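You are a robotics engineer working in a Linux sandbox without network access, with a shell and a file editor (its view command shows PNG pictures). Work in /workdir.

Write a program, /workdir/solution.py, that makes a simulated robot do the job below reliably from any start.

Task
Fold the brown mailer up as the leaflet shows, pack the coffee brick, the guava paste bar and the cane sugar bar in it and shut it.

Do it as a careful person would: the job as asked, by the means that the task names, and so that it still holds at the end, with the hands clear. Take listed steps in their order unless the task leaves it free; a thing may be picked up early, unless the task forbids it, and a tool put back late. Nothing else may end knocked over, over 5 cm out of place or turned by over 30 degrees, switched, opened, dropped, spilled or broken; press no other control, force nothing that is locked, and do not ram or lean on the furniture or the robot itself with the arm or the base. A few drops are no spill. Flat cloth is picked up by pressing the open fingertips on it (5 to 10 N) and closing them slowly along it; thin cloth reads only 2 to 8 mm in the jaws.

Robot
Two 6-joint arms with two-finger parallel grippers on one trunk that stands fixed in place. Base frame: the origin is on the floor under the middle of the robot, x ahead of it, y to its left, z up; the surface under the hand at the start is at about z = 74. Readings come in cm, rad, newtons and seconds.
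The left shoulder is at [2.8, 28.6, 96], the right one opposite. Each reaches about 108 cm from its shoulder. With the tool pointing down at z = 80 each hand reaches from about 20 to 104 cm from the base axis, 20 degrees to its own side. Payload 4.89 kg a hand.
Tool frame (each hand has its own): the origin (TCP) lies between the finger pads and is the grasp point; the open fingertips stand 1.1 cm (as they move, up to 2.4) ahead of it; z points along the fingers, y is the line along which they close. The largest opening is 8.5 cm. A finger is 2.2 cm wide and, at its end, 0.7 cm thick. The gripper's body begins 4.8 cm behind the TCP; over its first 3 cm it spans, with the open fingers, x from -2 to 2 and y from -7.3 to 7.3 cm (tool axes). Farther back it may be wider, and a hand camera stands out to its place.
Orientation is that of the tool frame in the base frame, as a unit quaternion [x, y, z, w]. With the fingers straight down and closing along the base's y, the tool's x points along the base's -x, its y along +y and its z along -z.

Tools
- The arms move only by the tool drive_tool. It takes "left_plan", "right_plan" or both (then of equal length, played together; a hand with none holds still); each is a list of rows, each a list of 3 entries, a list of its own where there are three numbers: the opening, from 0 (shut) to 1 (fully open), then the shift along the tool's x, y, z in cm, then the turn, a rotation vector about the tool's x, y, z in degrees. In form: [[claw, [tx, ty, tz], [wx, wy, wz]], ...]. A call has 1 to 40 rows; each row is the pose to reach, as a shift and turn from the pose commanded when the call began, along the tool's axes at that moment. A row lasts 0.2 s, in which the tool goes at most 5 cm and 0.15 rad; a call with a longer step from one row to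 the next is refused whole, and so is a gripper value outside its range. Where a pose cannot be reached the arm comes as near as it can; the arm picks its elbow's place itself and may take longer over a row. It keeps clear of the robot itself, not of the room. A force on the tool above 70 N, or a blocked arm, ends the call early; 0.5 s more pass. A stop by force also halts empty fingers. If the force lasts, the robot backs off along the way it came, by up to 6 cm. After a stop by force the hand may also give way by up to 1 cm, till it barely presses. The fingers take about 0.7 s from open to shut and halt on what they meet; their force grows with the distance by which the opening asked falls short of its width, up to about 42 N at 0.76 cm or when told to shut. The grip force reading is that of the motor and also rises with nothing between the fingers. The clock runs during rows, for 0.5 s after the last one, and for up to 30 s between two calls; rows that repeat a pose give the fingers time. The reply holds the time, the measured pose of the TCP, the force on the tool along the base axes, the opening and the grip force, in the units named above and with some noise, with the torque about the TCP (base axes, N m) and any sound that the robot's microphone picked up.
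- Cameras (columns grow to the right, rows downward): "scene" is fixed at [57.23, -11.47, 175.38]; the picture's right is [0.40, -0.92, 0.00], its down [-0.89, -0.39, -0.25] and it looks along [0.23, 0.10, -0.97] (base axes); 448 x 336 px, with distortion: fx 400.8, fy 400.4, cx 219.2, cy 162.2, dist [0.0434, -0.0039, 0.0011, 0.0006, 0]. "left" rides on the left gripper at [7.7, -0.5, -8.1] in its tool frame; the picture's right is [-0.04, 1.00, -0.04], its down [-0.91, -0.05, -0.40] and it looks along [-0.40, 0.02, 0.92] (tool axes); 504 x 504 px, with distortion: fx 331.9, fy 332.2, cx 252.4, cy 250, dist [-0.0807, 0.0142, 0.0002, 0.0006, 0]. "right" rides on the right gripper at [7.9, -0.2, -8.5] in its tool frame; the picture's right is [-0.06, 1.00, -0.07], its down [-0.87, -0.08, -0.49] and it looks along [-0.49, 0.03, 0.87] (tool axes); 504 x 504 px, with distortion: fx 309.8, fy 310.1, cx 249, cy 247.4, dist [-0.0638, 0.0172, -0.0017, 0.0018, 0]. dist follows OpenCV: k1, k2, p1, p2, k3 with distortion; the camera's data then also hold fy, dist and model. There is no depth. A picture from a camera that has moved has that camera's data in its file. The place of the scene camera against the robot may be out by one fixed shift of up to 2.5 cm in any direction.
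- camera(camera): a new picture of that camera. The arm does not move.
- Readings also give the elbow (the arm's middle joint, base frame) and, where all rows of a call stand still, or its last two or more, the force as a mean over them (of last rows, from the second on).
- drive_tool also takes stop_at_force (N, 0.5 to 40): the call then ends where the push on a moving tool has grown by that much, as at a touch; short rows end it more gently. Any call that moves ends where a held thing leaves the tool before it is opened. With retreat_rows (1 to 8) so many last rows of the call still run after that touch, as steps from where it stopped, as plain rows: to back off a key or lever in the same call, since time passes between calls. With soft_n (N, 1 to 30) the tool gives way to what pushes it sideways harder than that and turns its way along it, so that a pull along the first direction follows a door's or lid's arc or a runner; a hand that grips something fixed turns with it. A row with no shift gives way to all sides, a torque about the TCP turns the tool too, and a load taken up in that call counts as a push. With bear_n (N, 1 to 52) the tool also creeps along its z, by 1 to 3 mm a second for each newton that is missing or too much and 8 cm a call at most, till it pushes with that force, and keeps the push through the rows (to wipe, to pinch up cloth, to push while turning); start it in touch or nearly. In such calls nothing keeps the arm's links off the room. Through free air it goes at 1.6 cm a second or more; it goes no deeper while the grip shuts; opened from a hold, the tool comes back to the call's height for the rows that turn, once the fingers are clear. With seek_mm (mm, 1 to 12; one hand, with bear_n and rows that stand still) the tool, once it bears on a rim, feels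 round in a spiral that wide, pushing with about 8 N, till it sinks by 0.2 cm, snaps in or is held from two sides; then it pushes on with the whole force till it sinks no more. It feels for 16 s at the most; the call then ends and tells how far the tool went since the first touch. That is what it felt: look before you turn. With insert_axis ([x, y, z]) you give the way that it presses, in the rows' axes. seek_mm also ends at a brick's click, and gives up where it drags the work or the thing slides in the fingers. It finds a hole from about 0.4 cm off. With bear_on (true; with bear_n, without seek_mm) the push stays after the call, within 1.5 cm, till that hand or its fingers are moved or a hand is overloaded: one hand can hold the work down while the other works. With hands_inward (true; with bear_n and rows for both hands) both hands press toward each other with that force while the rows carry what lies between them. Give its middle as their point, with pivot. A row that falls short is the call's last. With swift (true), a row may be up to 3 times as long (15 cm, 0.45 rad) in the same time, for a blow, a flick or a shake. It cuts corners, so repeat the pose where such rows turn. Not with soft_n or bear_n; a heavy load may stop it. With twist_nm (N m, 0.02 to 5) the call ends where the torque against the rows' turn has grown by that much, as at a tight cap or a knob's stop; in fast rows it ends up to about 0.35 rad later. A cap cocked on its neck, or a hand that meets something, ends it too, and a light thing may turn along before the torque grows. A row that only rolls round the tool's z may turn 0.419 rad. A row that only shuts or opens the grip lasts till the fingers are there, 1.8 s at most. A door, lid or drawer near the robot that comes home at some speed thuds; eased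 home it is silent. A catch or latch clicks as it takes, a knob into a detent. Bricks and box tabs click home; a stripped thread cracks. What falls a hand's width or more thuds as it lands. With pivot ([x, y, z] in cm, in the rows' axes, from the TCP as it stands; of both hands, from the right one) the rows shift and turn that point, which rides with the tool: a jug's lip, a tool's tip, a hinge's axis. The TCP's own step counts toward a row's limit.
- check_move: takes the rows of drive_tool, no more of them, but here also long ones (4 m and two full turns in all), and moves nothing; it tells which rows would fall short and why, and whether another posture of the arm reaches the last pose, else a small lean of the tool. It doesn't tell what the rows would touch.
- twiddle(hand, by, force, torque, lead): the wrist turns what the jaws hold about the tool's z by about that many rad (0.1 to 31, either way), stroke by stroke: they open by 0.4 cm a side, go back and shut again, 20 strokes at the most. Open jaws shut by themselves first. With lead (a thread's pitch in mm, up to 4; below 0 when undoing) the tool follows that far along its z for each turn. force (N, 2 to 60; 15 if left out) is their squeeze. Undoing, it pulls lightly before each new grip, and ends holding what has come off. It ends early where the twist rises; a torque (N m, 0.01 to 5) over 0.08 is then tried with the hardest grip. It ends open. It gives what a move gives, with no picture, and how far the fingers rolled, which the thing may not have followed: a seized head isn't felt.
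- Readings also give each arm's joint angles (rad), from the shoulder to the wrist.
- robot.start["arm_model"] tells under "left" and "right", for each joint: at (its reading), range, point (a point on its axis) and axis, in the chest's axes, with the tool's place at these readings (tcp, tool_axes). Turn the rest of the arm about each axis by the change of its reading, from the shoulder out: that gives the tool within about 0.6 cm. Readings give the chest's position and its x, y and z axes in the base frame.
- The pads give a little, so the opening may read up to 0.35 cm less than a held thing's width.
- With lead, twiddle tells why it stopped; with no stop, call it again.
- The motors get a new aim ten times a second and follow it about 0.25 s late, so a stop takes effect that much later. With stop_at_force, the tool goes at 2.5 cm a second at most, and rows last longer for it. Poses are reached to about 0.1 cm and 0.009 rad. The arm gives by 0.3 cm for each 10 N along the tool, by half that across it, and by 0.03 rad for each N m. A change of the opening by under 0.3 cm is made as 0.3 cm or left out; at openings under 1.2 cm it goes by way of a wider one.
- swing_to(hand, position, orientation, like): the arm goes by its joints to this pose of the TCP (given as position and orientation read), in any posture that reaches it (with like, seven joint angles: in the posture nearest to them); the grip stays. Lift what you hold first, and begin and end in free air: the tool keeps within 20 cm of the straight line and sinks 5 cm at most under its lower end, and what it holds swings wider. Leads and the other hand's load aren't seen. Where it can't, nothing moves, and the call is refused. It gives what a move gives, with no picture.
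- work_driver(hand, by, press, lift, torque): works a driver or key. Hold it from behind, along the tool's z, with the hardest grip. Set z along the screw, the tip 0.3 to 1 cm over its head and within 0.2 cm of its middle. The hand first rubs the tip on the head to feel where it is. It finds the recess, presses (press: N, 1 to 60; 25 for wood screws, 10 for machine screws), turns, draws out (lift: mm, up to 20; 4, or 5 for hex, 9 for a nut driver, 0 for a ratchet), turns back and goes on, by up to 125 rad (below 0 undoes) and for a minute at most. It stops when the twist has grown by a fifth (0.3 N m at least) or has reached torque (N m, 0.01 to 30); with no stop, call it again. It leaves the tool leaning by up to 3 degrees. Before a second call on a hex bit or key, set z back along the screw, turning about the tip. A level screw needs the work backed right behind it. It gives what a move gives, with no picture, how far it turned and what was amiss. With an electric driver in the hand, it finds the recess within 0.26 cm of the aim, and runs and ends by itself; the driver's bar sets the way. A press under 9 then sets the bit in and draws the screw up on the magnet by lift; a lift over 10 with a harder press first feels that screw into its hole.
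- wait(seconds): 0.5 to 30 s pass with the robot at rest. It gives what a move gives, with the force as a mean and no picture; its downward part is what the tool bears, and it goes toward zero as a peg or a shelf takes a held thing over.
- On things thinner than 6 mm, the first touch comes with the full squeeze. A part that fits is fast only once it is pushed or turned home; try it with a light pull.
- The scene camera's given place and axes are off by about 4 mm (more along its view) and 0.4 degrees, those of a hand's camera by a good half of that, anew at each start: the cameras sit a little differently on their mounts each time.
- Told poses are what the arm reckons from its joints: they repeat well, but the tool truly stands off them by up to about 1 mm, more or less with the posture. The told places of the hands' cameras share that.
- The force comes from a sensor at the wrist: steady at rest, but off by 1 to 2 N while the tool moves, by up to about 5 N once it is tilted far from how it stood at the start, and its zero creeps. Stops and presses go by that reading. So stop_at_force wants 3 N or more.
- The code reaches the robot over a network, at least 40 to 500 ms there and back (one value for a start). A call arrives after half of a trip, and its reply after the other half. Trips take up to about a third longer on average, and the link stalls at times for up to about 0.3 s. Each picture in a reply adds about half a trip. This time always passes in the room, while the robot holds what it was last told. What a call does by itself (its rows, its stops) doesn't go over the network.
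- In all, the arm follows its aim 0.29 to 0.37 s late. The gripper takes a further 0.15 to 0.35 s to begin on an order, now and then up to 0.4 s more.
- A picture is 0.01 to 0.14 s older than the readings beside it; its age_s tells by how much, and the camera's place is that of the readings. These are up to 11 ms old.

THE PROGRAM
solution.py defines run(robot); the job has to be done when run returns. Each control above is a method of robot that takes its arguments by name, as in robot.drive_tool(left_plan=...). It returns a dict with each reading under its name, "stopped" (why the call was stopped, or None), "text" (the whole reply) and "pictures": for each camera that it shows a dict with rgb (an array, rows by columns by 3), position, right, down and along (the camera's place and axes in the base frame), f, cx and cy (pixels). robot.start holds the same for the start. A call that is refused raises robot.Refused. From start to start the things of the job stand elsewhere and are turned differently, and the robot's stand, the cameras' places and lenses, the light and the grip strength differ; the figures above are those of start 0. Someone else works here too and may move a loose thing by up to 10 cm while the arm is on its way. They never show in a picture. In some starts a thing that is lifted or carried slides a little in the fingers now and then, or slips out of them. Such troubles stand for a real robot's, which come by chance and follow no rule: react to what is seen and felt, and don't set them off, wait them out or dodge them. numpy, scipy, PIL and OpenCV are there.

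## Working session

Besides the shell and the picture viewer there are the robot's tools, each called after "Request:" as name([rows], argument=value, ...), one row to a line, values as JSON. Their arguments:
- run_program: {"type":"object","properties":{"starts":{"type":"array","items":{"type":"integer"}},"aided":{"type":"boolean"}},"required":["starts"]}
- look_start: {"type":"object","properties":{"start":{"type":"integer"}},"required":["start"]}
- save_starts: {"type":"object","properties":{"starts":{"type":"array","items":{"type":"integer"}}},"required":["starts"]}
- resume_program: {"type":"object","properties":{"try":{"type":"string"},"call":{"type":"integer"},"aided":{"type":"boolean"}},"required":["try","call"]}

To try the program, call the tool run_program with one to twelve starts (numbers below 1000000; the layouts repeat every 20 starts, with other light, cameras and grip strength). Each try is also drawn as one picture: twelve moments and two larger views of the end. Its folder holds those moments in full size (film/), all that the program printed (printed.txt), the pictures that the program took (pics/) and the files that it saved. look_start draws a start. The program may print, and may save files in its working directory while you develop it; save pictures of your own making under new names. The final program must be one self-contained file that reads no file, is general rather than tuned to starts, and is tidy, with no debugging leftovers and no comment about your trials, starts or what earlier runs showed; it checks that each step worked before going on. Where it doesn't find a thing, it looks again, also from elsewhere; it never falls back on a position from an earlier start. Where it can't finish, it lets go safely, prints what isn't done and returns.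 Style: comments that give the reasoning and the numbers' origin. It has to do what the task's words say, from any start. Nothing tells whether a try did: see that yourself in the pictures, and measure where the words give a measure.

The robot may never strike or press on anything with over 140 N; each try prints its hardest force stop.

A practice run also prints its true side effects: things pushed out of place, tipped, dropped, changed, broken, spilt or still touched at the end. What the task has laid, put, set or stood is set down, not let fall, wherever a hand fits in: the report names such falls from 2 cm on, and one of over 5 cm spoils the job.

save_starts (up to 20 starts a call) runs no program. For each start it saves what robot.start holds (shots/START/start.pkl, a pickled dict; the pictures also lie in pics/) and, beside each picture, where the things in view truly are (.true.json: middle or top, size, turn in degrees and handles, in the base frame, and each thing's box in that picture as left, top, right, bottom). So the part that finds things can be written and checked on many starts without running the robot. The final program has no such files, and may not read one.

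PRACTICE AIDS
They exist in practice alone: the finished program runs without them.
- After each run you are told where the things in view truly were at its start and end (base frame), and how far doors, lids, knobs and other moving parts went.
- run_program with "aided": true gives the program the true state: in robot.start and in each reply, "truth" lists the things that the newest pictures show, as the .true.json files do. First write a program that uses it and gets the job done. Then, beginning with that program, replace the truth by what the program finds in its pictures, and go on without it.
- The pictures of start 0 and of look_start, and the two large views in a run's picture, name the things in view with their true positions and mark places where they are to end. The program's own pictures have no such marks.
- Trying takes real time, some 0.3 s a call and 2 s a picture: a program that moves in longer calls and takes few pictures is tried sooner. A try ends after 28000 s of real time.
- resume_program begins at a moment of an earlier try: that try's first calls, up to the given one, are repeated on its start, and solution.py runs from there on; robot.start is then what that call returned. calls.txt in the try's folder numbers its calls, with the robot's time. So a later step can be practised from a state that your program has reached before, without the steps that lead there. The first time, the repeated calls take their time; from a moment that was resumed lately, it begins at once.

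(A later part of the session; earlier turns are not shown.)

```bash
cd /workdir && sed -n 330,545p src/d_job.py
```

```text
        hands = self.arms.hands
        self.arms.go(dict.fromkeys(hands, [((20, -6.5, 10), tool(10, 90), 0),
                                           ((19, -6.5, 2.5),)]), 20)
        for hand in hands:
            hand.go([((19, -6.5, -0.5),)], 2, stop_at_force=3)
        self.arms.go({hand: [(hand.aim()[0] + vec(0, distance + 1, 0),)] for hand in hands}, 5)
        self.arms.go({hand: [(hand.aim()[0] + vec(0, -0.5, 1),), (hand.aim()[0] + 10 * UP,)]
                      for hand in hands}, 10)
        self.rest()
        self.mailer.origin = self.mailer.to_base(vec(0, distance, 0))
        self.eyes.look()

    def overbend(self, hand, wall, peak, goal):
        """Press a wall on to the peak angle, where the fingertips are at the goal.

        From 138 degrees its ears meet the side flaps and have to be bent back, which
        takes some 30 N. Slanted by 20 degrees, that push slips neither on the wall nor
        the blank on the table. The ears give way slowly, so the hand eases off again.
        """
        inward, zero = (-1 if wall == 'back' else 1), hand.force()
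        normal, held = frames({wall: peak})[wall][0][:, 2], 0
        for _ in range(20):
            short, (_, across, down) = (goal - hand.tip()) @ normal, hand.force() - zero
            held += short < 0.08
            if held > 2:
                return
            sink = np.clip(1.3 * short, -0.3, 0.5 if down < 36 else 0)
            steer = np.clip((tand(20) * down + inward * across) * 0.025, -0.3, 0.3)
            hand.shift(vec(0, inward * (0.5 * sink + steer), -sink), 4, dwell=4 * (down > 15))

    def crease_back(self, worker):
        """Raise the flat lid with the base pinned, as the fresh crease breaks only so.

        The lid is left resting on the finger, for the holder to get out of its way.
        """
        if self.mailer.faces_robot():
            self.reach_under_lid(worker)
            self.hold_base(worker.other)
        else:
            self.reach_under_overhang(worker)
        first = 11 if self.mailer.faces_robot() else 0
        worker.go([self.fork(angle) for angle in (*sweep(first, 85, 5), *sweep(78, 42, 7))])
        self.release(worker.other)
        self.eyes.look({'back': 40})
        if self.folds['back'] < 30:
            raise Hindered('the lid did not come up')

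    def raise_back(self, peak=159):
        worker, holder = self.lead()
        if self.folds['back'] < 12:
            self.crease_back(worker)
            self.hold_flap(holder)
            first = 45
        else:
            self.hold_flap(holder)
            first = max(self.folds['back'] - 10, 9)
            worker.go([self.fork(first, aside) for aside in ((12, 0, 8), (6, 0, 1), (0, 0, 0))])

        def on_wall(angle):
            return contact({'back': angle}, 'back', 0, 10.7, turn)

        # The long lever raises the wall; then the finger slides down onto the wall
        # itself, since the lid's crease would break before the ears gave way.
        turn = tool(0, 90, -15)
        slide = [contact({'back': 125, 'lid': 3}, 'lid', 4, 21, turn),
                 contact({'back': 128, 'lid': 3}, 'lid', 0, 12, turn), on_wall(134)]
        worker.go([self.fork(angle, shut=np.interp(angle, (95, 125), (0, 1)))
                   for angle in (*sweep(first, 95, 5), *sweep(98, 125, 3))])
        self.folds.update({'back': 95, 'back ear+': -38, 'back ear-': -38})
        worker.go(slide, 10)
        self.overbend(worker, 'back', peak, on_wall(peak)[0])
        worker.go([on_wall(150), on_wall(142), *slide[::-1],
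                   *(self.fork(angle, shut=1) for angle in sweep(125, 80, 7)),
                   self.fork(80, (14, 0, 0), 1), self.perch(worker)])
        self.eyes.look({'back': 95})
        if self.folds['back'] < 78:
            raise Hindered('the back wall does not stand')

    def raise_front(self, peak=158):
        holder, worker = self.lead()

        def at(angle):
            pitch = np.interp(angle, (70, 130), (45, 8))
            return contact({'front': angle}, 'front', 0, -10.4, tool(pitch=pitch), 7.2,
                           off=1.2 * tand(max(0, 90 - pitch - angle)))

        self.rest()
        self.eyes.look({'front': self.folds['front']})
        self.hold_flap(holder)
        worker.go([((16, -11, 14), DOWN, 7.2), ((3, -16, 9), tool(pitch=35)),
                   ((0, -15, 3.2), tool(pitch=45))], 22)
        worker.go([at(angle) for angle in sweep(30, 134, 8)], 12)
        self.overbend(worker, 'front', peak, at(peak)[0])
        worker.go([*map(at, sweep(150, 70, 10)), ((3, -13, 9),), ((16, -11, 14),),
                   self.perch(worker)], 20)
        self.rest()
        self.folds.update({'front ear+': -35, 'front ear-': -35})
        self.eyes.look({'front': 92, 'back': self.folds['back']})
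        if self.folds['front'] < 74:
            raise Hindered('the front wall does not stand')

    def strain(self, mailer):
        """How far the wings' sweep, the farthest move to come, would be out of reach."""
        return max(hand.stretch(mailer.to_base(vec(15 * side, 7, 12)), rz(mailer.yaw) @ tool(62 * side))
                   for hand, side in ((self.arms.right, 1), (self.arms.left, -1)))

    def good_place(self):
        """The nearest place, front toward the robot, that is in reach and clear of the gifts.

        The base lies 12 cm or more from the table's edge, so it may come 3 cm nearer.
        """
        first = wrap(self.mailer.yaw + 90, 180) - 90

        def cost(place):
            return (10 * max(0, 1.5 - self.room(place, 14)) + 2 * max(0, self.strain(place) + 1)
                    + np.linalg.norm(place.origin - self.mailer.origin) / 4
                    + abs(place.yaw - first) / 60 + abs(place.yaw + 90) / 40)

        return min((Mailer(self.mailer.origin + (x, y, 0), yaw) for x in (-3, 0, 3)
                    for y in range(-10, 11, 2) for yaw in range(-115, -60, 5)), key=cost)

    def turn_round(self):
        """Carry the mailer by its upright lid to a place where both hands can work on it.

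        It turns about the middle of its base, just high enough to pass over the gifts,
        and keeps a little to the near side because the leaflet stands behind.
        """
        if self.mailer.faces_robot() and self.strain(self.mailer) < 2:
            return
        self.rest()
        self.eyes.look({'back': self.folds['back']})
        self.note_gifts(next(self.lookouts()))
        place, hand = self.good_place(), self.nearer(self.mailer.origin)
        angle = wrap(place.yaw - self.mailer.yaw)
        swing = angle * hand.side
        way, near = (place.origin - self.mailer.origin) @ hand.frame(), -hand.frame()[0]
        twist = 90 if self.mailer.faces_robot() else 90 * np.sign(swing)

        def carried(part, height=CARRY):
            tip, turn = self.hanging(twist, height)
            shift = way * part + near * abs(angle) / 60 * sind(180 * part)
            return rz(swing * part) @ tip + shift, rz(swing * part) @ turn

        self.grip_lid(hand, twist)
        hand.go([carried(0)], 6)
        stages = sweep(0, 1, 50 / max(abs(angle), 50))
        for first, last in zip(stages, stages[1:]):
            hand.go([carried(part) for part in np.linspace(first, last, 9)])
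            if hand.width() < CARD / 2:
                raise Hindered('the mailer slipped from the fingers')
        hand.go([carried(1, 0)], 6)
        self.mailer.origin, self.mailer.yaw = place.origin, place.yaw
        self.rest()
        self.eyes.look({'back': 88})

    # ------------------------------------------------------------------ ears and side walls

    def fold_ear(self, worker, wall):
        """Sweep an ear far in.

        The push is low and rises a little on the way: if it tipped the ear's wall
        inward, the ear's corner would dip into the slot in the base and catch there.
        """
        self.hold_front(worker.other, deep=True)
        sign, ear = (1 if wall == 'back' else -1), wall + ' ear'

        def at(angle, aside=(0, 0, 0)):
            # At the back the hand pitches forward to pass under the lid's wing.
            turn = tool(np.interp(angle, (40, 80), (50, 45)), 0,
                        np.interp(angle, (-20, 40), (0, 15)) * (sign > 0))
            height = np.interp(angle, (10, 55, 115, 165), (2.2, 1.1, 1.8, 1.3))
            tip = contact({'front': 90, 'back': 88, ear + '+': angle}, ear + '+', 12.7,
                          sign * (WALL_Y + height), turn)[0]
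            return tip + vec(*aside) * (1, sign, 1), turn, 0

        worker.go([at(-45, (9, 2, 7)), at(-45, (3, 2, 2.5))], 20)
        worker.go([at(-45, (-1.2, 1.9, 0)), *map(at, sweep(-40, 165, 10))], 8, dwell=1)
        worker.go([*map(at, sweep(155, 60, 10)), at(60, (6, 0, 5.5)), self.perch(worker)], 20)
        self.eyes.look({worker.own(ear): 85, 'back': self.folds['back']})
        if self.folds[worker.own(ear)] < 65:
            raise Hindered(f'a {ear} did not stay in')

    def set_back(self, worker):
        """Stand the back wall at 87 degrees, where the friction of its crease keeps it.

        Further in, the wing is in the side flap's way; further out, the ear is.
        """
        if 84.5 < self.folds['back'] < 90.5:
            return
        now, goal = (spot({'back': angle}, 'tuck', 5, 24.5) for angle in (self.folds['back'], 87))
        worker.go([(now + vec(14, -3, 5), tool(35, -90), OPEN), (now + vec(3.5, 0, 5),)], 20)
        worker.go([(now,), (goal,)], 12)
        worker.set_gap(0.5)
        worker.set_gap(6)
        worker.go([(goal + vec(3.5, 0, 5),), (goal + vec(15, -3, 5),), self.perch(worker)], 20)
        self.eyes.look({'back': 87})

    def lift_flap(self, worker):
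        """Raise the outer wall and bend the rest of the flap in over it.

        The holder tips the box so that a finger gets under the flap. Pushed from
        there, the creases break from the base outward. That order matters: if the inner
        crease gives before the top one, the tab ends too high to reach its slot. So the
        finger then pushes only 2 cm beyond them, which loads the top one a third more.
        """
        holder = worker.other
        far = FLAP_END if self.folds[holder.own('outer')] < 20 else SIDE_X
        tipping = self.tipping(holder, (far, 0), vec(0, np.degrees(5.2 / (FLAP_END + far)), 0))

        def at(outer, bend, lever, twist=-90):
            lean = np.interp(outer, (25, 70), (55, 20))
            inner = min(bend / 2, 10)
            return contact({'outer+': outer, 'top+': bend - inner, 'inner+': inner}, 'inner+',
                           INNER_X + lever, -1, tool(lean, twist, 5),
                           off=2 * tand(max(0, 90 - lean - outer - bend)))
```

```bash
cd /workdir && cat lg.sh build.sh src/z_dev.py; ls runs | tail -14
```

```text
#!/bin/bash
# lg.sh RUN_START FROM_PATTERN [N]  : log from first match on
f=$(ls -d /workdir/runs/${1/_/_start})/log.txt; grep -m1 -A${3:-40} -- "$2" $f | grep -v "rest:4\|stand_clear" | sed 's/ g0.00//g; s/\(\.[0-9]\)0\b/\1/g' | cut -c1-${W:-170}
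#!/bin/bash
cd /workdir; cat src/a_model.py src/b_arms.py $(ls src/c_eyes.py 2>/dev/null) src/d_job.py > solution.py
[ -n "$1" ] && { cat src/z_dev.py >> solution.py; echo -e "$1" >> solution.py; }
python -c "import ast;ast.parse(open('solution.py').read())"


# ======================= development only =======================
import sys, json, time, traceback, builtins
np.set_printoptions(precision=2, suppress=True, linewidth=200)
def log(*a):
    with open('log.txt','a') as f: builtins.print(*a,file=f)
NAMES={'front':'front wall','back':'back wall','lid':'lid','tuck':'tuck flap'}
for _t,_w in(('+','right'),('-','left')):
    NAMES.update({'outer'+_t:_w+' outer wall','top'+_t:_w+' wall top','inner'+_t:_w+' inner wall','front ear'+_t:_w+' front ear','back ear'+_t:_w+' back ear','wing'+_t:_w+' lid wing'})
FINE={}
def _where():
    f=sys._getframe(2)
    while f and type(f.f_locals.get('self')).__name__!='Job': f=f.f_back
    return '%s:%d'%(f.f_code.co_name,f.f_lineno-f.f_code.co_firstlineno) if f else '?'
class Spy:
    def __init__(s,robot):
        s.r=robot; s.start=robot.start; s.Refused=robot.Refused; s.n=0; s.T={}; s.fresh=set(); s.pics=[]; s.count={}; s.job=None; s.live={}; s.held={}
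        if 'left_position' not in s.start: s.start=s.wait(seconds=0.5)
        s.note(robot.start)
    def note(s,r):
        for t in r.get('truth') or []: s.T[t['name']]=t; s.fresh.add(t['name'])
    def wait(s,**k): s.n+=1; return s.r.wait(**k)
    def camera(s,camera):
        s.n+=1; r=s.r.camera(camera=camera); s.note(r); k=s.count[camera]=s.count.get(camera,0)+1; s.pics.append((camera,k)); return r
    def drive_tool(s,**k):
        s.n+=1; r=s.r.drive_tool(**k); a=s.job.arms; a.reading=r; o=[]
        for h in a.hands:
            if h.name+'_plan' in k or h.leave:
                tcp,ax=h.measured(); t=h.from_base(tcp+ax[:,2]*ahead(min(h.width(),8.5)),ax)[0]; f=h.force()
                old=s.held.get(h.name); mv=h.name+'_plan' in k
                if mv or old is None or abs(old-f).max()>3: o.append('%s %.2f %.2f %.2f F%.0f %.0f %.0f g%.2f'%(h.name[0] if mv else '('+h.name[0],*t,*(f.round()+0),h.width())); s.held[h.name]=f
        x=[('LEFT' if 'left the tool' in l else 'TOUCH' if 'changed by as much' in l else l[:110]) for l in r['text'].split('\n') if not l.startswith(('stops so far','t:','left_','right_','chest','left joints','right joints'))]
        T={t['name']:t for t in r.get('truth') or []}
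        for key,v in NAMES.items():
            t=T.get('brown mailer '+v)
            if t and abs(t['now']-s.live.get(key,0))>2: s.live[key]=t['now']; o.append('%s=%.0f'%(_short(key),t['now']))
        t=T.get('brown mailer')
        if t:
            p=np.r_[a.mailer.from_base(t['centre'])[:2],wrap(t['yaw']-a.mailer.yaw)/4,t['tilt']/6]
            if abs(p-s.live.get('p',p*0)).max()>.3 and abs(p).max()>.3 and s.n>2: o.append('M %.1f %.1f y%.0f t%.0f'%(*p[:2],p[2]*4,p[3]*6)); s.live['p']=p
        log(' ',s.n,_where(),*o,*(['!!']+x if x else []))
        return r
    def truth(s):
        o={}
        if 'brown mailer' in s.fresh:
            m=s.T['brown mailer']; yaw=m['yaw']; num=den=0
            for n,p in {'left outer wall':(-9.33,0),'right outer wall':(9.33,0),'front wall':(0,-5.15),'back wall':(0,5.15)}.items():
                n='brown mailer '+n
                if n in s.fresh:
                    q=(rz(-yaw)@(np.array(s.T[n]['pivot'])-m['centre']))[:2]; num+=p[0]*q[1]-p[1]*q[0]; den+=p[0]**2+p[1]**2
            o=dict(origin=[*m['centre'][:2],m['centre'][2]-.15],yaw=yaw+(np.clip(np.degrees(num/den),-.5,.5) if den else 0),tilt=m['tilt'])
        o['folds']={k:s.T['brown mailer '+v]['now'] for k,v in NAMES.items() if 'brown mailer '+v in s.fresh}
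        o['gifts']={n:{k:s.T[n][k] for k in('centre','yaw','size','tilt')} for n in GIFTS if n in s.fresh}
        return o
    def record(s,kind,before,**k):
        a=s.job.arms; t=s.truth()
        d=dict(kind=kind,n=s.n,where=_where(),pics=s.pics,truth=t,before=before,reading={q:v for q,v in a.reading.items() if q.startswith(('left_','right_','chest'))},**k)
        with open('looks.txt','a') as f: f.write(json.dumps(d,default=lambda x:np.asarray(x).tolist())+'\n')
        s.pics=[]; s.fresh=set(); return t
def _state(m): return dict(origin=m.origin.tolist(),yaw=float(m.yaw),folds=dict(m.folds))
def _short(k): return ''.join(w[0] if ' ' in k and i==0 else w for i,w in enumerate(k.split()))
RealEyes=Eyes
class Eyes(RealEyes):
    seen={}
    def adopt(s,views,state,slack,least,folds=()):
        b=_state(s.mailer); ok=RealEyes.adopt(s,views,state,slack,least,folds); kind=sys._getframe(1).f_code.co_name
        t=s.robot.record({'find_mailer':'blank'}.get(kind,kind),b,expected=dict(folds)); m=Mailer((state['x'],state['y'],state['z']),state['yaw']); o=''
        mv=np.r_[m.from_base(b['origin'])[:2],wrap(b['yaw']-m.yaw)/4]
        if 'origin' in t: o='err %.2f %.2f %.2f y%.1f'%(*-m.from_base(t['origin']),wrap(m.yaw-t['yaw']))+(' tilt %g'%t['tilt'] if t['tilt'] else '')
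        show={k:v for k,v in t['folds'].items() if k not in folds and abs(v-s.seen.get(k,0))>2.5}; s.seen.update(show)
        log(' L',s.robot.n,_where(),'s%.2f'%score(views,mailer_shape,state,slack)[1],'' if ok else 'LOST',o,'moved %.1f %.1f %.0f'%tuple(-mv*(1,1,4)) if abs(mv).max()>.3 else '',*['%s %.0f/%.0f'%(_short(k),state[k],t['folds'].get(k,np.nan)) for k in folds],*['%s=%.0f'%(_short(k),v) for k,v in show.items()])
        return ok
    def tell(s,g,name,kind):
        t=s.robot.T.get(name); s.robot.record(kind,_state(s.mailer),name=name)
        log(' G',s.robot.n,_where(),name[:6],*([s.mailer.from_base(t['centre']).round(1),'tilt',t['tilt']] if t else []),'NONE' if not g else 'err %.2f %.2f %.2f y%.0f w%.2f sl%.0f'%(*(g.foot+g.axes[:,2]*g.size[2]/2-t['centre'])@rz(g.yaw),wrap(g.yaw-t['yaw'],180),g.width-t['size'][1],g.state['slope']) if t else g.foot); return g
    def find_gift(s,views,name,centre,reach): return s.tell(RealEyes.find_gift(s,views,name,centre,reach),name,'check' if reach<20 else 'gift')
    def held_gift(s,h,g): return s.tell(RealEyes.held_gift(s,h,g),g.name,'held')
def print(*a): log('PRINT',*a); builtins.print(str(a[0])[:110])
RealJob,real_run=Job,run
def Job(spy):
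    job=spy.job=RealJob(spy); go,attempt=job.arms.go,job.attempt
    def fine(*a,**k):
        globals()['MOST_ROWS']=FINE.get(_where().split(':')[0],40); return go(*a,**k)
    def att(step,*a):
        log('STEP',spy.n,step.__name__,*[getattr(x,'name',x) for x in a],'t=%.0f'%job.arms.reading['t']); return attempt(step,*a)
    job.arms.go,job.attempt=fine,att; return job
def run(robot): real_run(Spy(robot))
041_start111
041_start119
042_start201
042_start202
042_start203
042_start205
042_start208
042_start209
042_start210
042_start212
042_start213
042_start215
042_start216
042_start217
```

```bash
cd /workdir && ./lg.sh 042_201 "STEP.*turn_round" 75
```

```text
STEP 42 turn_round t=99
  43 leave_press:1 l 17.24 0.6 2.18 F-1 1 0 g8.31 !! LEFT
  44 leave_press:1 l 17.19 0.46 4.06 F0 0 0 g7.68
  45 leave_press:3 l 19.09 11.16 14.88 F0 2 1
 L 49 turn_round:9 s0.6  err -0.07 -0.02 -0.13 y-0.1  back 96/nan
 G 51 note_gifts:3 coffee [-28.1   5.5   1.2] tilt 0 err 0.23 -0.07 -0.22 y1 w0.07 sl0
 G 51 note_gifts:3 guava  [30.6  1.   1. ] tilt 0 err -0.16 -0.06 -0.11 y-0 w-0.03 sl0
 G 51 note_gifts:3 cane s [-31.5  -8.6   1. ] tilt 0 err -0.03 0.1 -0.13 y-1 w0.14 sl0
  52 grip_lid:2 r 0.12 2.97 25.46 F0 0 0 g8.5
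  53 grip_lid:3 r 0.09 5.1 19.52 F0 0 0 g8.5
  54 pinch_card:1 r 0.08 5.09 19.52 F0 0 0 g0.27 back=89
  55 turn_round:23 r 0.03 5.1 24.04 F-1 0 0 g0.27 back=80 M 0.1 -1.4 y0 t6
  56 turn_round:26 r -2.45 5.65 24.06 F0 0 0 g0.27 M -1.4 0.6 y-39 t7
  57 turn_round:26 r -3.85 3.43 23.99 F0 0 0 g0.27 M -2.3 2.0 y-77 t7
  58 turn_round:26 r -3.75 -0.7 24.01 F0 0 -1 g0.27 M -2.0 2.0 y-116 t7
  59 turn_round:26 r -2.12 -4.71 24.02 F0 0 0 g0.27 M -0.6 1.0 y-155 t7
  60 turn_round:29 r -2.13 -4.72 19.57 F0 0 0 g0.27 back=89 M -0.2 0.2 y-155 t0
  61 leave_lid:1 r 0.11 5.15 19.51 F0 0 0 g8.5
  62 leave_lid:2 r 0.1 5.18 26.49 F0 0 0 g8.5
  63 leave_lid:3 r 21.1 0.01 26.01 F0 0 0 g8.5
 L 67 turn_round:32 s0.71  err 0.13 0.05 -0.13 y0.0  back 89/nan
STEP 67 crease_front t=156
  68 hold_base:8 r 3.59 -0.03 4.03 F2 1 -2
  69 hold_base:9 r 1.66 0.04 1.45 F2 1 -2
  70 press:3 r 1.63 -0.24 0.68 F-2 8 38
 L 73 hold_base:11 s0.69  err 0.17 0.04 -0.13 y-0.1  back=89
  74 crease_front:11 l -0.03 -13.31 2.59 F0 0 0 g7.25
  75 crease_front:12 l -0.09 -13.29 0.36 F0 0 0 g7.25
  76 nestle:12 l -0.07 -13.35 0.22 F0 0 0 g7.25
  77 nestle:12 l -0.05 -13.28 0.11 F-1 1 3 g7.29
  78 nestle:12 l -0.04 -12.98 0.12 F0 -3 4 g7.29
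  79 nestle:12 l -0.05 -12.76 0.1 F1 -7 4 g7.29
  80 nestle:12 l -0.05 -12.76 0.1 F1 -13 4 g7.29
  81 nestle:12 l -0.05 -12.76 0.11 F2 -17 4 g7.29
  82 nestle:12 l -0.05 -12.76 0.11 F0 -19 4 g7.29
  83 nestle:12 l -0.05 -12.75 0.11 F3 -21 5 g7.29
  84 crease_front:27 l -0.02 -8.9 4.1 F3 -2 2 g7.25 front=4
  85 crease_front:28 l 16.02 -11.04 13.94 F2 -2 2 g7.25
  86 leave_press:1 r 1.47 0.19 2.08 F2 1 -3
  87 leave_press:3 r 21.95 1.98 15.05 F1 1 -2
 L 91 crease_front:30 s0.72  err 0.02 -0.04 -0.13 y-0.0  front 5/nan
PRINT Trouble: the front wall did not come up.
  92 back_out:8 l 27.37 1.41 20.86 F1 -2 1
  93 back_out:8 r 27.39 2.01 20.97 F1 2 -2
 L 96 find_mailer:1 s0.72  err 0.02 -0.07 -0.13 y-0.3 
 L 100 take_stock:5 s0.72  err 0.03 -0.03 -0.13 y-0.0  front 5/nan back 89/nan lid -0/nan
  101 hold_base:8 r 3.53 0.02 4.0 F1 1 -2
  102 hold_base:9 r 1.54 0.04 1.41 F2 2 -2
  103 press:3 r 1.6 -0.17 0.67 F-1 9 38
 L 106 hold_base:11 s0.69  err 0.08 -0.05 -0.13 y0.1  front=4
  107 crease_front:11 l 0.02 -13.22 2.49 F-1 0 1 g7.25
  108 crease_front:12 l 0.0 -13.19 0.34 F0 0 0 g7.25
  109 nestle:12 l -0.05 -13.23 0.14 F0 0 0 g7.25
  110 nestle:12 l 0.0 -13.21 0.11 F-1 -1 3 g7.29
  111 nestle:12 l -0.02 -12.92 0.08 F0 -2 4 g7.29
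  112 nestle:12 l -0.06 -12.73 0.1 F0 -10 5 g7.29
  113 nestle:12 l -0.06 -12.73 0.1 F1 -15 6 g7.29
  114 nestle:12 l -0.06 -12.72 0.11 F2 -18 5 g7.29
  115 nestle:12 l -0.06 -12.72 0.11 F1 -17 2 g7.29
  116 nestle:12 l -0.06 -12.72 0.11 F3 -22 6 g7.29
```

```bash
cd /workdir && ./lg.sh 042_213 "STEP.*crease_front" 110
```

```text
STEP 10 crease_front t=26
  11 hold_base:8 r 3.53 -0.03 3.95 F-1 -2 -2
  12 hold_base:9 r 1.46 -0.03 1.41 F-1 -1 -2
  13 press:3 r 1.47 -0.17 0.77 F2 8 37
 L 16 hold_base:11 s0.75  err 0.0 -0.01 -0.1 y-0.1 
  17 crease_front:11 l 0.0 -13.35 2.52 F0 0 0 g7.29
  18 crease_front:12 l 0.03 -13.27 0.31 F0 1 0 g7.29
  19 nestle:12 l -0.01 -13.29 0.15 F0 0 0 g7.29
  20 nestle:12 l 0.04 -13.28 0.12 F-1 -2 5 g7.33
  21 nestle:12 l 0.0 -12.97 0.13 F0 -3 4 g7.33
  22 nestle:12 l 0.06 -12.77 0.13 F1 -7 5 g7.33
  23 nestle:12 l 0.07 -12.77 0.14 F1 -12 4 g7.33
  24 nestle:12 l 0.06 -12.77 0.14 F2 -15 5 g7.33
  25 nestle:12 l 0.06 -12.76 0.14 F2 -18 4 g7.33
  26 nestle:12 l 0.06 -12.76 0.15 F2 -21 5 g7.33
  27 crease_front:27 l 0.04 -9.04 4.18 F-1 0 0 g7.25 front=57
  28 crease_front:28 l 15.93 -10.99 14.01 F-2 0 0 g7.25 front=45
  29 leave_press:1 r 1.32 0.31 2.15 F-1 -2 -2
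  30 leave_press:3 r 22.07 2.01 14.96 F-1 -1 -2
 L 34 crease_front:30 s0.64  err 0.03 0.02 -0.1 y0.0  front 42/45
STEP 34 raise_back t=64
  35 reach_under_lid:8 l -3.62 -11.67 6.03 F-1 1 1 g3.59
  36 reach_under_lid:9 l -4.51 -7.24 2.1 F-1 0 1 g3.59
  37 pinch_card:1 l -4.52 -7.25 2.11 F-1 1 2 g0.3 front=42
  38 reach_under_lid:14 l -2.76 -6.46 10.76 F1 1 0 g0.3 r 15.33 21.22 17.42 F-1 -1 -3 g8.47 M -0.9 0.3 y1 t18
  39 reach_under_lid:15 r 3.28 24.13 5.44 F-1 -1 -3 g8.47 wing-=3
  40 reach_under_lid:16 l -4.43 -7.21 2.16 F0 3 4 g0.33 front=48 tuck=-2 wing-=1 M -0.2 -0.1 y0 t6
  41 leave_sprung_front:1 l -4.46 -7.24 2.07 F0 1 1 g3.59 front=37 M -0.3 -0.2 y0 t8
  42 leave_sprung_front:3 l 16.89 -14.2 14.97 F0 1 2 M -0.4 -0.3 y2 t5
  43 hold_base:8 l 3.49 -0.03 4.05 F3 0 2
  44 hold_base:9 l 1.58 -0.06 1.39 F3 1 3
  45 press:3 l 1.59 -0.19 0.73 F0 7 38 M -0.5 -0.5 y2 t0
 L 48 hold_base:11 s0.57  err 0.09 -0.01 -0.1 y-0.2 moved -0.5 -0.5 2 front=37
  49 crease_back:11 r 3.33 19.91 14.24 F-1 -2 -3 g8.47
  50 leave_press:1 l 1.1 0.77 2.13 F2 1 1
  51 leave_press:3 l 17.5 -13.43 14.94 F1 1 1
 L 54 crease_back:13 s0.64  err -0.01 0.03 -0.1 y-0.5  back 3/2
PRINT Trouble: the lid did not come up.
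  55 back_out:8 l 21.3 -17.2 20.93 F1 0 1
  56 back_out:8 r 9.7 19.91 19.06 F-1 -3 -3 g8.47
 L 59 find_mailer:1 s0.67  err -0.05 0.01 -0.1 y-0.2 
 L 63 take_stock:5 s0.63  err -0.04 0.05 -0.1 y-0.4  front 34/37 back 3/nan lid 1/nan
  64 reach_under_lid:8 l -3.72 -12.39 5.1 F-1 0 1 g3.66
  65 reach_under_lid:9 l -4.51 -7.51 1.99 F-1 -2 4 g3.77
  66 pinch_card:1 l -4.52 -7.46 1.75 F-1 0 2 g0.33 front=34
  67 reach_under_lid:14 l -2.87 -6.67 10.35 F-2 0 1 g0.3 r 15.34 21.17 17.46 F-2 -2 -3 g8.51 front=32 M -0.9 0.3 y1 t18
  68 reach_under_lid:15 r 3.32 24.15 5.48 F-1 -1 -4 g8.51
  69 reach_under_lid:16 l -4.54 -7.46 1.76 F0 0 2 g0.3 front=40 M 0.0 -0.2 y-0 t6
  70 leave_sprung_front:1 l -4.5 -7.55 1.9 F-1 -2 5 g3.66
  71 leave_sprung_front:3 l 17.5 -13.5 14.93 F0 0 2
  72 hold_base:8 l 3.44 0.1 4.0 F3 0 2 M -0.2 -0.3 y2 t5
  73 hold_base:9 l 1.43 0.07 1.41 F3 1 2
  74 press:3 l 1.48 -0.1 0.76 F-1 8 37 back=6 lid=4 M -0.3 -0.3 y2 t0
 L 77 hold_base:11 s0.72  err -0.08 0.01 -0.1 y0.1 moved -0.3 -0.3 2 front=40 back=6 lid=4
  78 crease_back:11 r 3.4 19.87 14.2 F-1 -1 -4 g8.51 back=40 tuck=0
  79 leave_press:1 l 1.1 0.68 2.17 F2 0 2
  80 leave_press:3 l 17.83 -12.95 15.06 F1 0 1
 L 83 crease_back:13 s0.62  err 0.01 0.07 -0.1 y0.0  back 41/39
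  84 hold_flap:3 l 17.57 -0.01 3.97 F2 0 2 g7.62
  85 hold_flap:4 l 17.55 0.01 0.99 F1 0 1 g7.62
  86 press:3 l 17.58 0.11 0.71 F-3 -3 25 g7.99
  87 raise_back:19 r 5.56 -2.46 13.09 F0 0 0 lid=7
  88 raise_back:22 r 0.07 1.67 4.34 F1 1 3 back=132 lid=1
  89 overbend:16 r 0.08 1.53 4.0 F2 2 5 back=136
  90 overbend:16 r 0.06 1.32 3.7 F2 1 10 back=139 bear+=-4 bear-=-4
  91 overbend:16 r 0.06 1.15 3.45 F5 4 15 back=142 bear+=-9 bear-=-9
  92 overbend:16 r 0.06 0.94 3.2 F4 5 20 back=145 bear+=-16 bear-=-16
  93 overbend:16 r 0.06 0.7 2.84 F4 8 23 back=150 bear+=-29 bear-=-29
  94 overbend:16 r 0.04 0.52 2.51 F7 7 26 back=154 bear+=-45 bear-=-45
  95 overbend:16 r 0.02 0.21 1.87 F4 6 22 back=162 bear+=-74 bear-=-74
  96 overbend:16 r 0.02 0.22 1.87 F4 5 17 bear+=-76 bear-=-76
  97 overbend:16 r 0.05 0.28 1.92 F3 4 11
  98 raise_back:24 r 22.11 2.02 15.06 F-1 -1 -2 back=97 bear+=-40 bear-=-40
 L 101 raise_back:27 s0.64  err -0.12 0.03 -0.1 y-0.0  back 97/97 bear+=-40 bear-=-40
STEP 101 turn_round t=225
  102 leave_press:1 l 17.31 0.22 1.99 F1 0 1 g7.62 !! LEFT
  103 leave_press:1 l 17.25 0.28 3.98 F1 0 0 g7.62
  104 leave_press:3 l 18.14 -12.62 15.08 F0 1 1
 L 108 turn_round:9 s0.58  err 0.04 0.02 -0.1 y-0.2  back 98/nan
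 G 110 note_gifts:3 coffee [-31.6 -29.2   1.1] tilt 0 err -0.01 -0.56 -0.05 y-0 w0.01 sl0
 G 110 note_gifts:3 guava  [27.2 18.2  1. ] tilt 0 err -0.08 -0.08 -0.07 y-0 w-0.03 sl0
 G 110 note_gifts:3 cane s [26.2  7.4  1. ] tilt 0 err 0.0 0.21 -0.06 y-1 w0.08 sl0
  111 grip_lid:2 r 0.11 2.47 25.37 F1 -1 0 g8.51
  112 grip_lid:3 r 0.06 5.17 19.56 F0 1 1 g8.51
  113 pinch_card:1 r 0.04 5.17 19.55 F0 0 0 g0.3 back=89
  114 turn_round:23 r 0.04 5.17 24.07 F1 0 0 g0.3 back=80 M -0.2 -1.2 y0 t6
  115 turn_round:26 r -3.31 3.97 24.07 F1 0 0 g0.3 M 0.8 -1.0 y40 t6
  116 turn_round:29 r -3.25 3.9 19.62 F0 0 1 g0.3 back=89 M 0.1 -0.2 y40 t0
  117 leave_lid:1 r 0.02 5.19 19.63 F1 -1 2 g8.51
  118 leave_lid:2 r 0.03 5.13 26.56 F0 -1 0 g8.51
  119 leave_lid:3 r 21.04 0.03 26.04 F0 -1 0 g8.51
 L 123 turn_round:32 s0.6  err 0.05 -0.01 -0.1 y-0.1  back 90/nan
STEP 123 crease_front t=271
  124 hold_base:8 r 3.53 -0.01 4.06 F1 -1 -2
  125 hold_base:9 r 1.52 -0.04 1.53 F0 -1 -2
  126 press:3 r 1.54 -0.19 0.74 F-4 7 38
 L 129 hold_base:11 s0.61  err 0.07 -0.08 -0.1 y0.0  back=90 lid=0
  130 crease_front:11 l -0.01 -13.35 2.61 F0 0 0 g7.18
  131 crease_front:12 l -0.08 -13.3 0.36 F-1 0 0 g7.18
```

```bash
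cd /workdir && for d in runs/03[6-9]* runs/04*; do [ -f $d/log.txt ] && { echo "== $d"; grep -B1 -A1 "crease_front:2[5-7] " $d/log.txt | cut -c1-110 | grep -v '^--'; }; done 2>/dev/null | head -150
```

```text
== runs/036_start14
== runs/037_start14
== runs/038_start14
== runs/039_start100
== runs/039_start103
== runs/039_start104
== runs/039_start106
== runs/039_start109
== runs/039_start111
== runs/039_start113
== runs/039_start119
== runs/040_start100
== runs/040_start104
  29 crease_front:24 l 3.05 -12.01 9.95 F0 0 -1 g7.26 front=50
 L 32 crease_front:25 d 0.0 0.0 -0.0 yaw -0.2 tilt 0 front=50
STEP 32 raise_back t=51
== runs/040_start106
  27 crease_front:24 r 2.94 -11.94 9.94 F-3 -1 0 g7.12 front=51
 L 30 crease_front:25 d 0.0 0.0 -0.0 yaw 0.0 tilt 0 front=51
STEP 30 raise_back t=45
== runs/040_start107
== runs/040_start109
== runs/040_start111
  26 crease_front:24 l 2.98 -12.02 10.04 F0 4 1 g7.15
 L 29 crease_front:25 d 0.0 0.0 -0.1 yaw 0.4 tilt 0 front=3
FAIL the front wall did not come up
== runs/040_start113
  28 crease_front:24 l 3.02 -12.00 10.03 F0 1 -1 g7.25 front=50
 L 31 crease_front:25 d 0.0 0.0 -0.0 yaw -0.1 tilt 0 front=50
STEP 31 raise_back t=51
== runs/040_start119
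  27 crease_front:24 l 2.99 -11.98 9.98 F0 0 0 g7.20 front=50
 L 30 crease_front:25 d -0.1 -0.0 -0.2 yaw -0.4 tilt 0 front=50
STEP 30 raise_back t=51
== runs/041_start100
  91 rest:4 l 21.96 1.95 14.99 F2 -1 -2 g0.00 r 21.90 2.14 15.02 F1 0 0 g0.00
 L 94 crease_front:26 d -0.1 0.1 -0.0 yaw 0.6 tilt 0
STEP 94 raise_front t=179
== runs/041_start104
  36 rest:4 l 22.04 1.23 14.96 F0 -1 0 g0.00 r 22.04 2.03 15.07 F0 -1 -1 g0.00
 L 39 crease_front:26 d 0.1 0.1 0.2 yaw -0.3 tilt 0
STEP 39 raise_back t=61
== runs/041_start106
  33 rest:4 l 21.94 1.94 15.12 F0 -1 -2 g0.00 r 21.95 -2.73 14.98 F1 -1 1 g0.00
 L 36 crease_front:26 d 0.0 0.1 0.1 yaw 0.3 tilt 0
STEP 36 raise_back t=51
== runs/041_start107
  91 rest:4 l 22.05 1.88 15.15 F-3 1 2 g0.00 r 21.88 1.86 14.94 F-1 -1 0 g0.00
 L 94 crease_front:26 d 0.0 0.1 -0.0 yaw -0.3 tilt 0
STEP 94 raise_front t=193
== runs/041_start111
  33 rest:4 l 21.09 -6.51 15.01 F1 -2 3 g0.00 r 22.01 1.92 14.95 F-2 0 3 g0.00
 L 36 crease_front:26 d 0.0 0.0 0.1 yaw -0.1 tilt 0
STEP 36 raise_back t=62
== runs/041_start119
  34 rest:4 l 22.03 -0.08 14.89 F-1 -2 0 g0.00 r 21.99 2.01 15.02 F-1 -1 0 g0.00
 L 37 crease_front:26 d -0.0 0.1 0.1 yaw -0.6 tilt 0
STEP 37 raise_back t=62
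== runs/042_start201
  83 nestle:12 l -0.05 -12.75 0.11 F3 -21 5 g7.29
  84 crease_front:27 l -0.02 -8.90 4.10 F3 -2 2 g7.25 front=4
  85 crease_front:28 l 16.02 -11.04 13.94 F2 -2 2 g7.25
== runs/042_start202
  29 nestle:12 l 0.01 -12.73 -0.19 F1 -22 5 g7.30
  30 crease_front:27 l -0.01 -8.98 3.88 F1 0 -1 g7.23 (r 1.65 -0.08 0.43 F2 10 36 g0.00 front=57 M 0.2 0.3 y-1
  31 crease_front:28 l 16.01 -10.98 13.95 F0 0 0 g7.23 front=45
== runs/042_start203
  24 nestle:12 l -0.01 -12.79 0.21 F1 -19 3 g7.21
  25 crease_front:27 l 0.00 -9.08 4.39 F1 1 1 g7.17 front=58
  26 crease_front:28 l 16.03 -11.05 13.93 F0 1 1 g7.21 front=46
== runs/042_start205
  26 nestle:12 l 0.02 -12.71 0.18 F3 -21 3 g7.24
  27 crease_front:27 l -0.01 -8.91 4.36 F1 0 0 g7.16 front=58
  28 crease_front:28 l 15.98 -11.03 13.98 F0 0 0 g7.16 front=46
== runs/042_start208
  28 nestle:12 l 0.01 -12.72 -0.06 F2 -22 3 g7.23
  29 crease_front:27 l 0.04 -8.80 4.06 F0 -1 -1 g7.12 front=59
  30 crease_front:28 l 15.99 -10.94 14.01 F0 0 0 g7.12 (r 1.52 -0.19 0.57 F3 9 38 g0.00 front=46
== runs/042_start209
  106 nestle:12 l -0.01 -12.79 -0.13 F2 -22 5 g7.28
  107 crease_front:27 l 0.06 -9.03 3.97 F1 0 0 g7.19 front=58
  108 crease_front:28 l 16.02 -11.14 14.03 F0 0 1 g7.19 front=45
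== runs/042_start210
  27 nestle:12 l -0.02 -12.71 0.06 F0 -20 3 g7.20
  28 crease_front:27 l -0.01 -8.84 4.28 F-1 -2 -1 g7.16 front=60
  29 crease_front:28 l 15.98 -11.01 13.99 F-1 -2 -1 g7.16 front=46
== runs/042_start212
  26 nestle:12 r 0.06 -12.78 0.08 F2 -21 5 g7.25
  27 crease_front:27 r 0.04 -9.08 4.22 F-1 1 -1 g7.20 front=57
  28 crease_front:28 r 16.03 -10.97 13.99 F-1 3 -1 g7.20 front=45
== runs/042_start213
  26 nestle:12 l 0.06 -12.76 0.15 F2 -21 5 g7.33
  27 crease_front:27 l 0.04 -9.04 4.18 F-1 0 0 g7.25 front=57
  28 crease_front:28 l 15.93 -10.99 14.01 F-2 0 0 g7.25 front=45
== runs/042_start215
  25 nestle:12 l 0.08 -12.76 0.22 F2 -21 4 g7.24
  26 crease_front:27 l 0.10 -9.01 4.29 F0 2 -1 g7.16 front=57
  27 crease_front:28 l 16.02 -11.02 13.95 F1 2 0 g7.16 front=46
== runs/042_start216
  26 nestle:12 r 0.00 -12.79 -0.25 F0 -20 4 g7.28
  27 crease_front:27 r 0.06 -9.11 3.77 F0 0 0 g7.17 front=56
  28 crease_front:28 r 16.01 -10.97 13.94 F1 0 0 g7.17 front=45
== runs/042_start217
  28 nestle:12 r -0.03 -12.78 -0.22 F2 -21 2 g7.24
  29 crease_front:27 r -0.02 -8.94 3.91 F-1 -3 1 g7.24 front=57
  30 crease_front:28 r 15.95 -10.98 14.04 F-1 -2 -1 g7.24 front=46
```

```bash
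cd /workdir && ./lg.sh 042_201 "116 nestle" 60; tail -5 runs/042_start201/printed.txt; ./lg.sh 040_111 "STEP.*crease_front" 25
```

```text
  116 nestle:12 l -0.06 -12.72 0.11 F3 -22 6 g7.29
    ~~~~^^^^^^^^^^^^
  File "solution.py", line 1107, in crease_front
    angles = [0.5, 1.5, 3, 5, 7.5] * flat + [*sweep(10, 90, 5), *sweep(80, 50, 10)]
             ~~~~~~~~~~~~~~~~~~~~~~^~~~~~
TypeError: can't multiply sequence by non-int of type 'numpy.bool'
STEP 10 crease_front t=22
 L 13 crease_front:7 d 0.0 0.0 0.0 yaw 0.0 tilt 0
  14 hold_base:4 r 0.01 0.95 4.0 F-1 1 4
  15 hold_base:5 r 0.01 0.98 1.53 F-2 1 4
  16 hold_base:7 r -0.0 0.87 1.03 F-2 8 39
height 0.06
  17 crease_front:10 l -0.11 -13.32 2.55 F0 1 0 g7.28
  18 crease_front:11 l -0.03 -13.31 0.34 F0 0 0 g7.28
  19 nestle:12 l -0.07 -13.27 0.11 F0 1 0 g7.28
  20 nestle:12 l -0.06 -13.29 -0.01 F0 1 2 g7.28
  21 nestle:12 l -0.05 -12.95 0.0 F0 -2 2 g7.28
  22 nestle:12 l -0.07 -12.8 -0.01 F0 -9 3 g7.28
  23 nestle:12 l -0.07 -12.8 -0.01 F-1 -9 4 g7.28
  24 nestle:12 l -0.08 -12.79 -0.01 F0 -13 4 g7.28
  25 crease_front:23 l -0.07 -8.42 4.44 F0 5 1 g7.15 front=3
  26 crease_front:24 l 2.98 -12.02 10.04 F0 4 1 g7.15
 L 29 crease_front:25 d 0.0 0.0 -0.1 yaw 0.4 tilt 0 front=3
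FAIL the front wall did not come up
 L 32 ? d 0.0 0.0 -0.1 yaw 0.0 tilt 0
```

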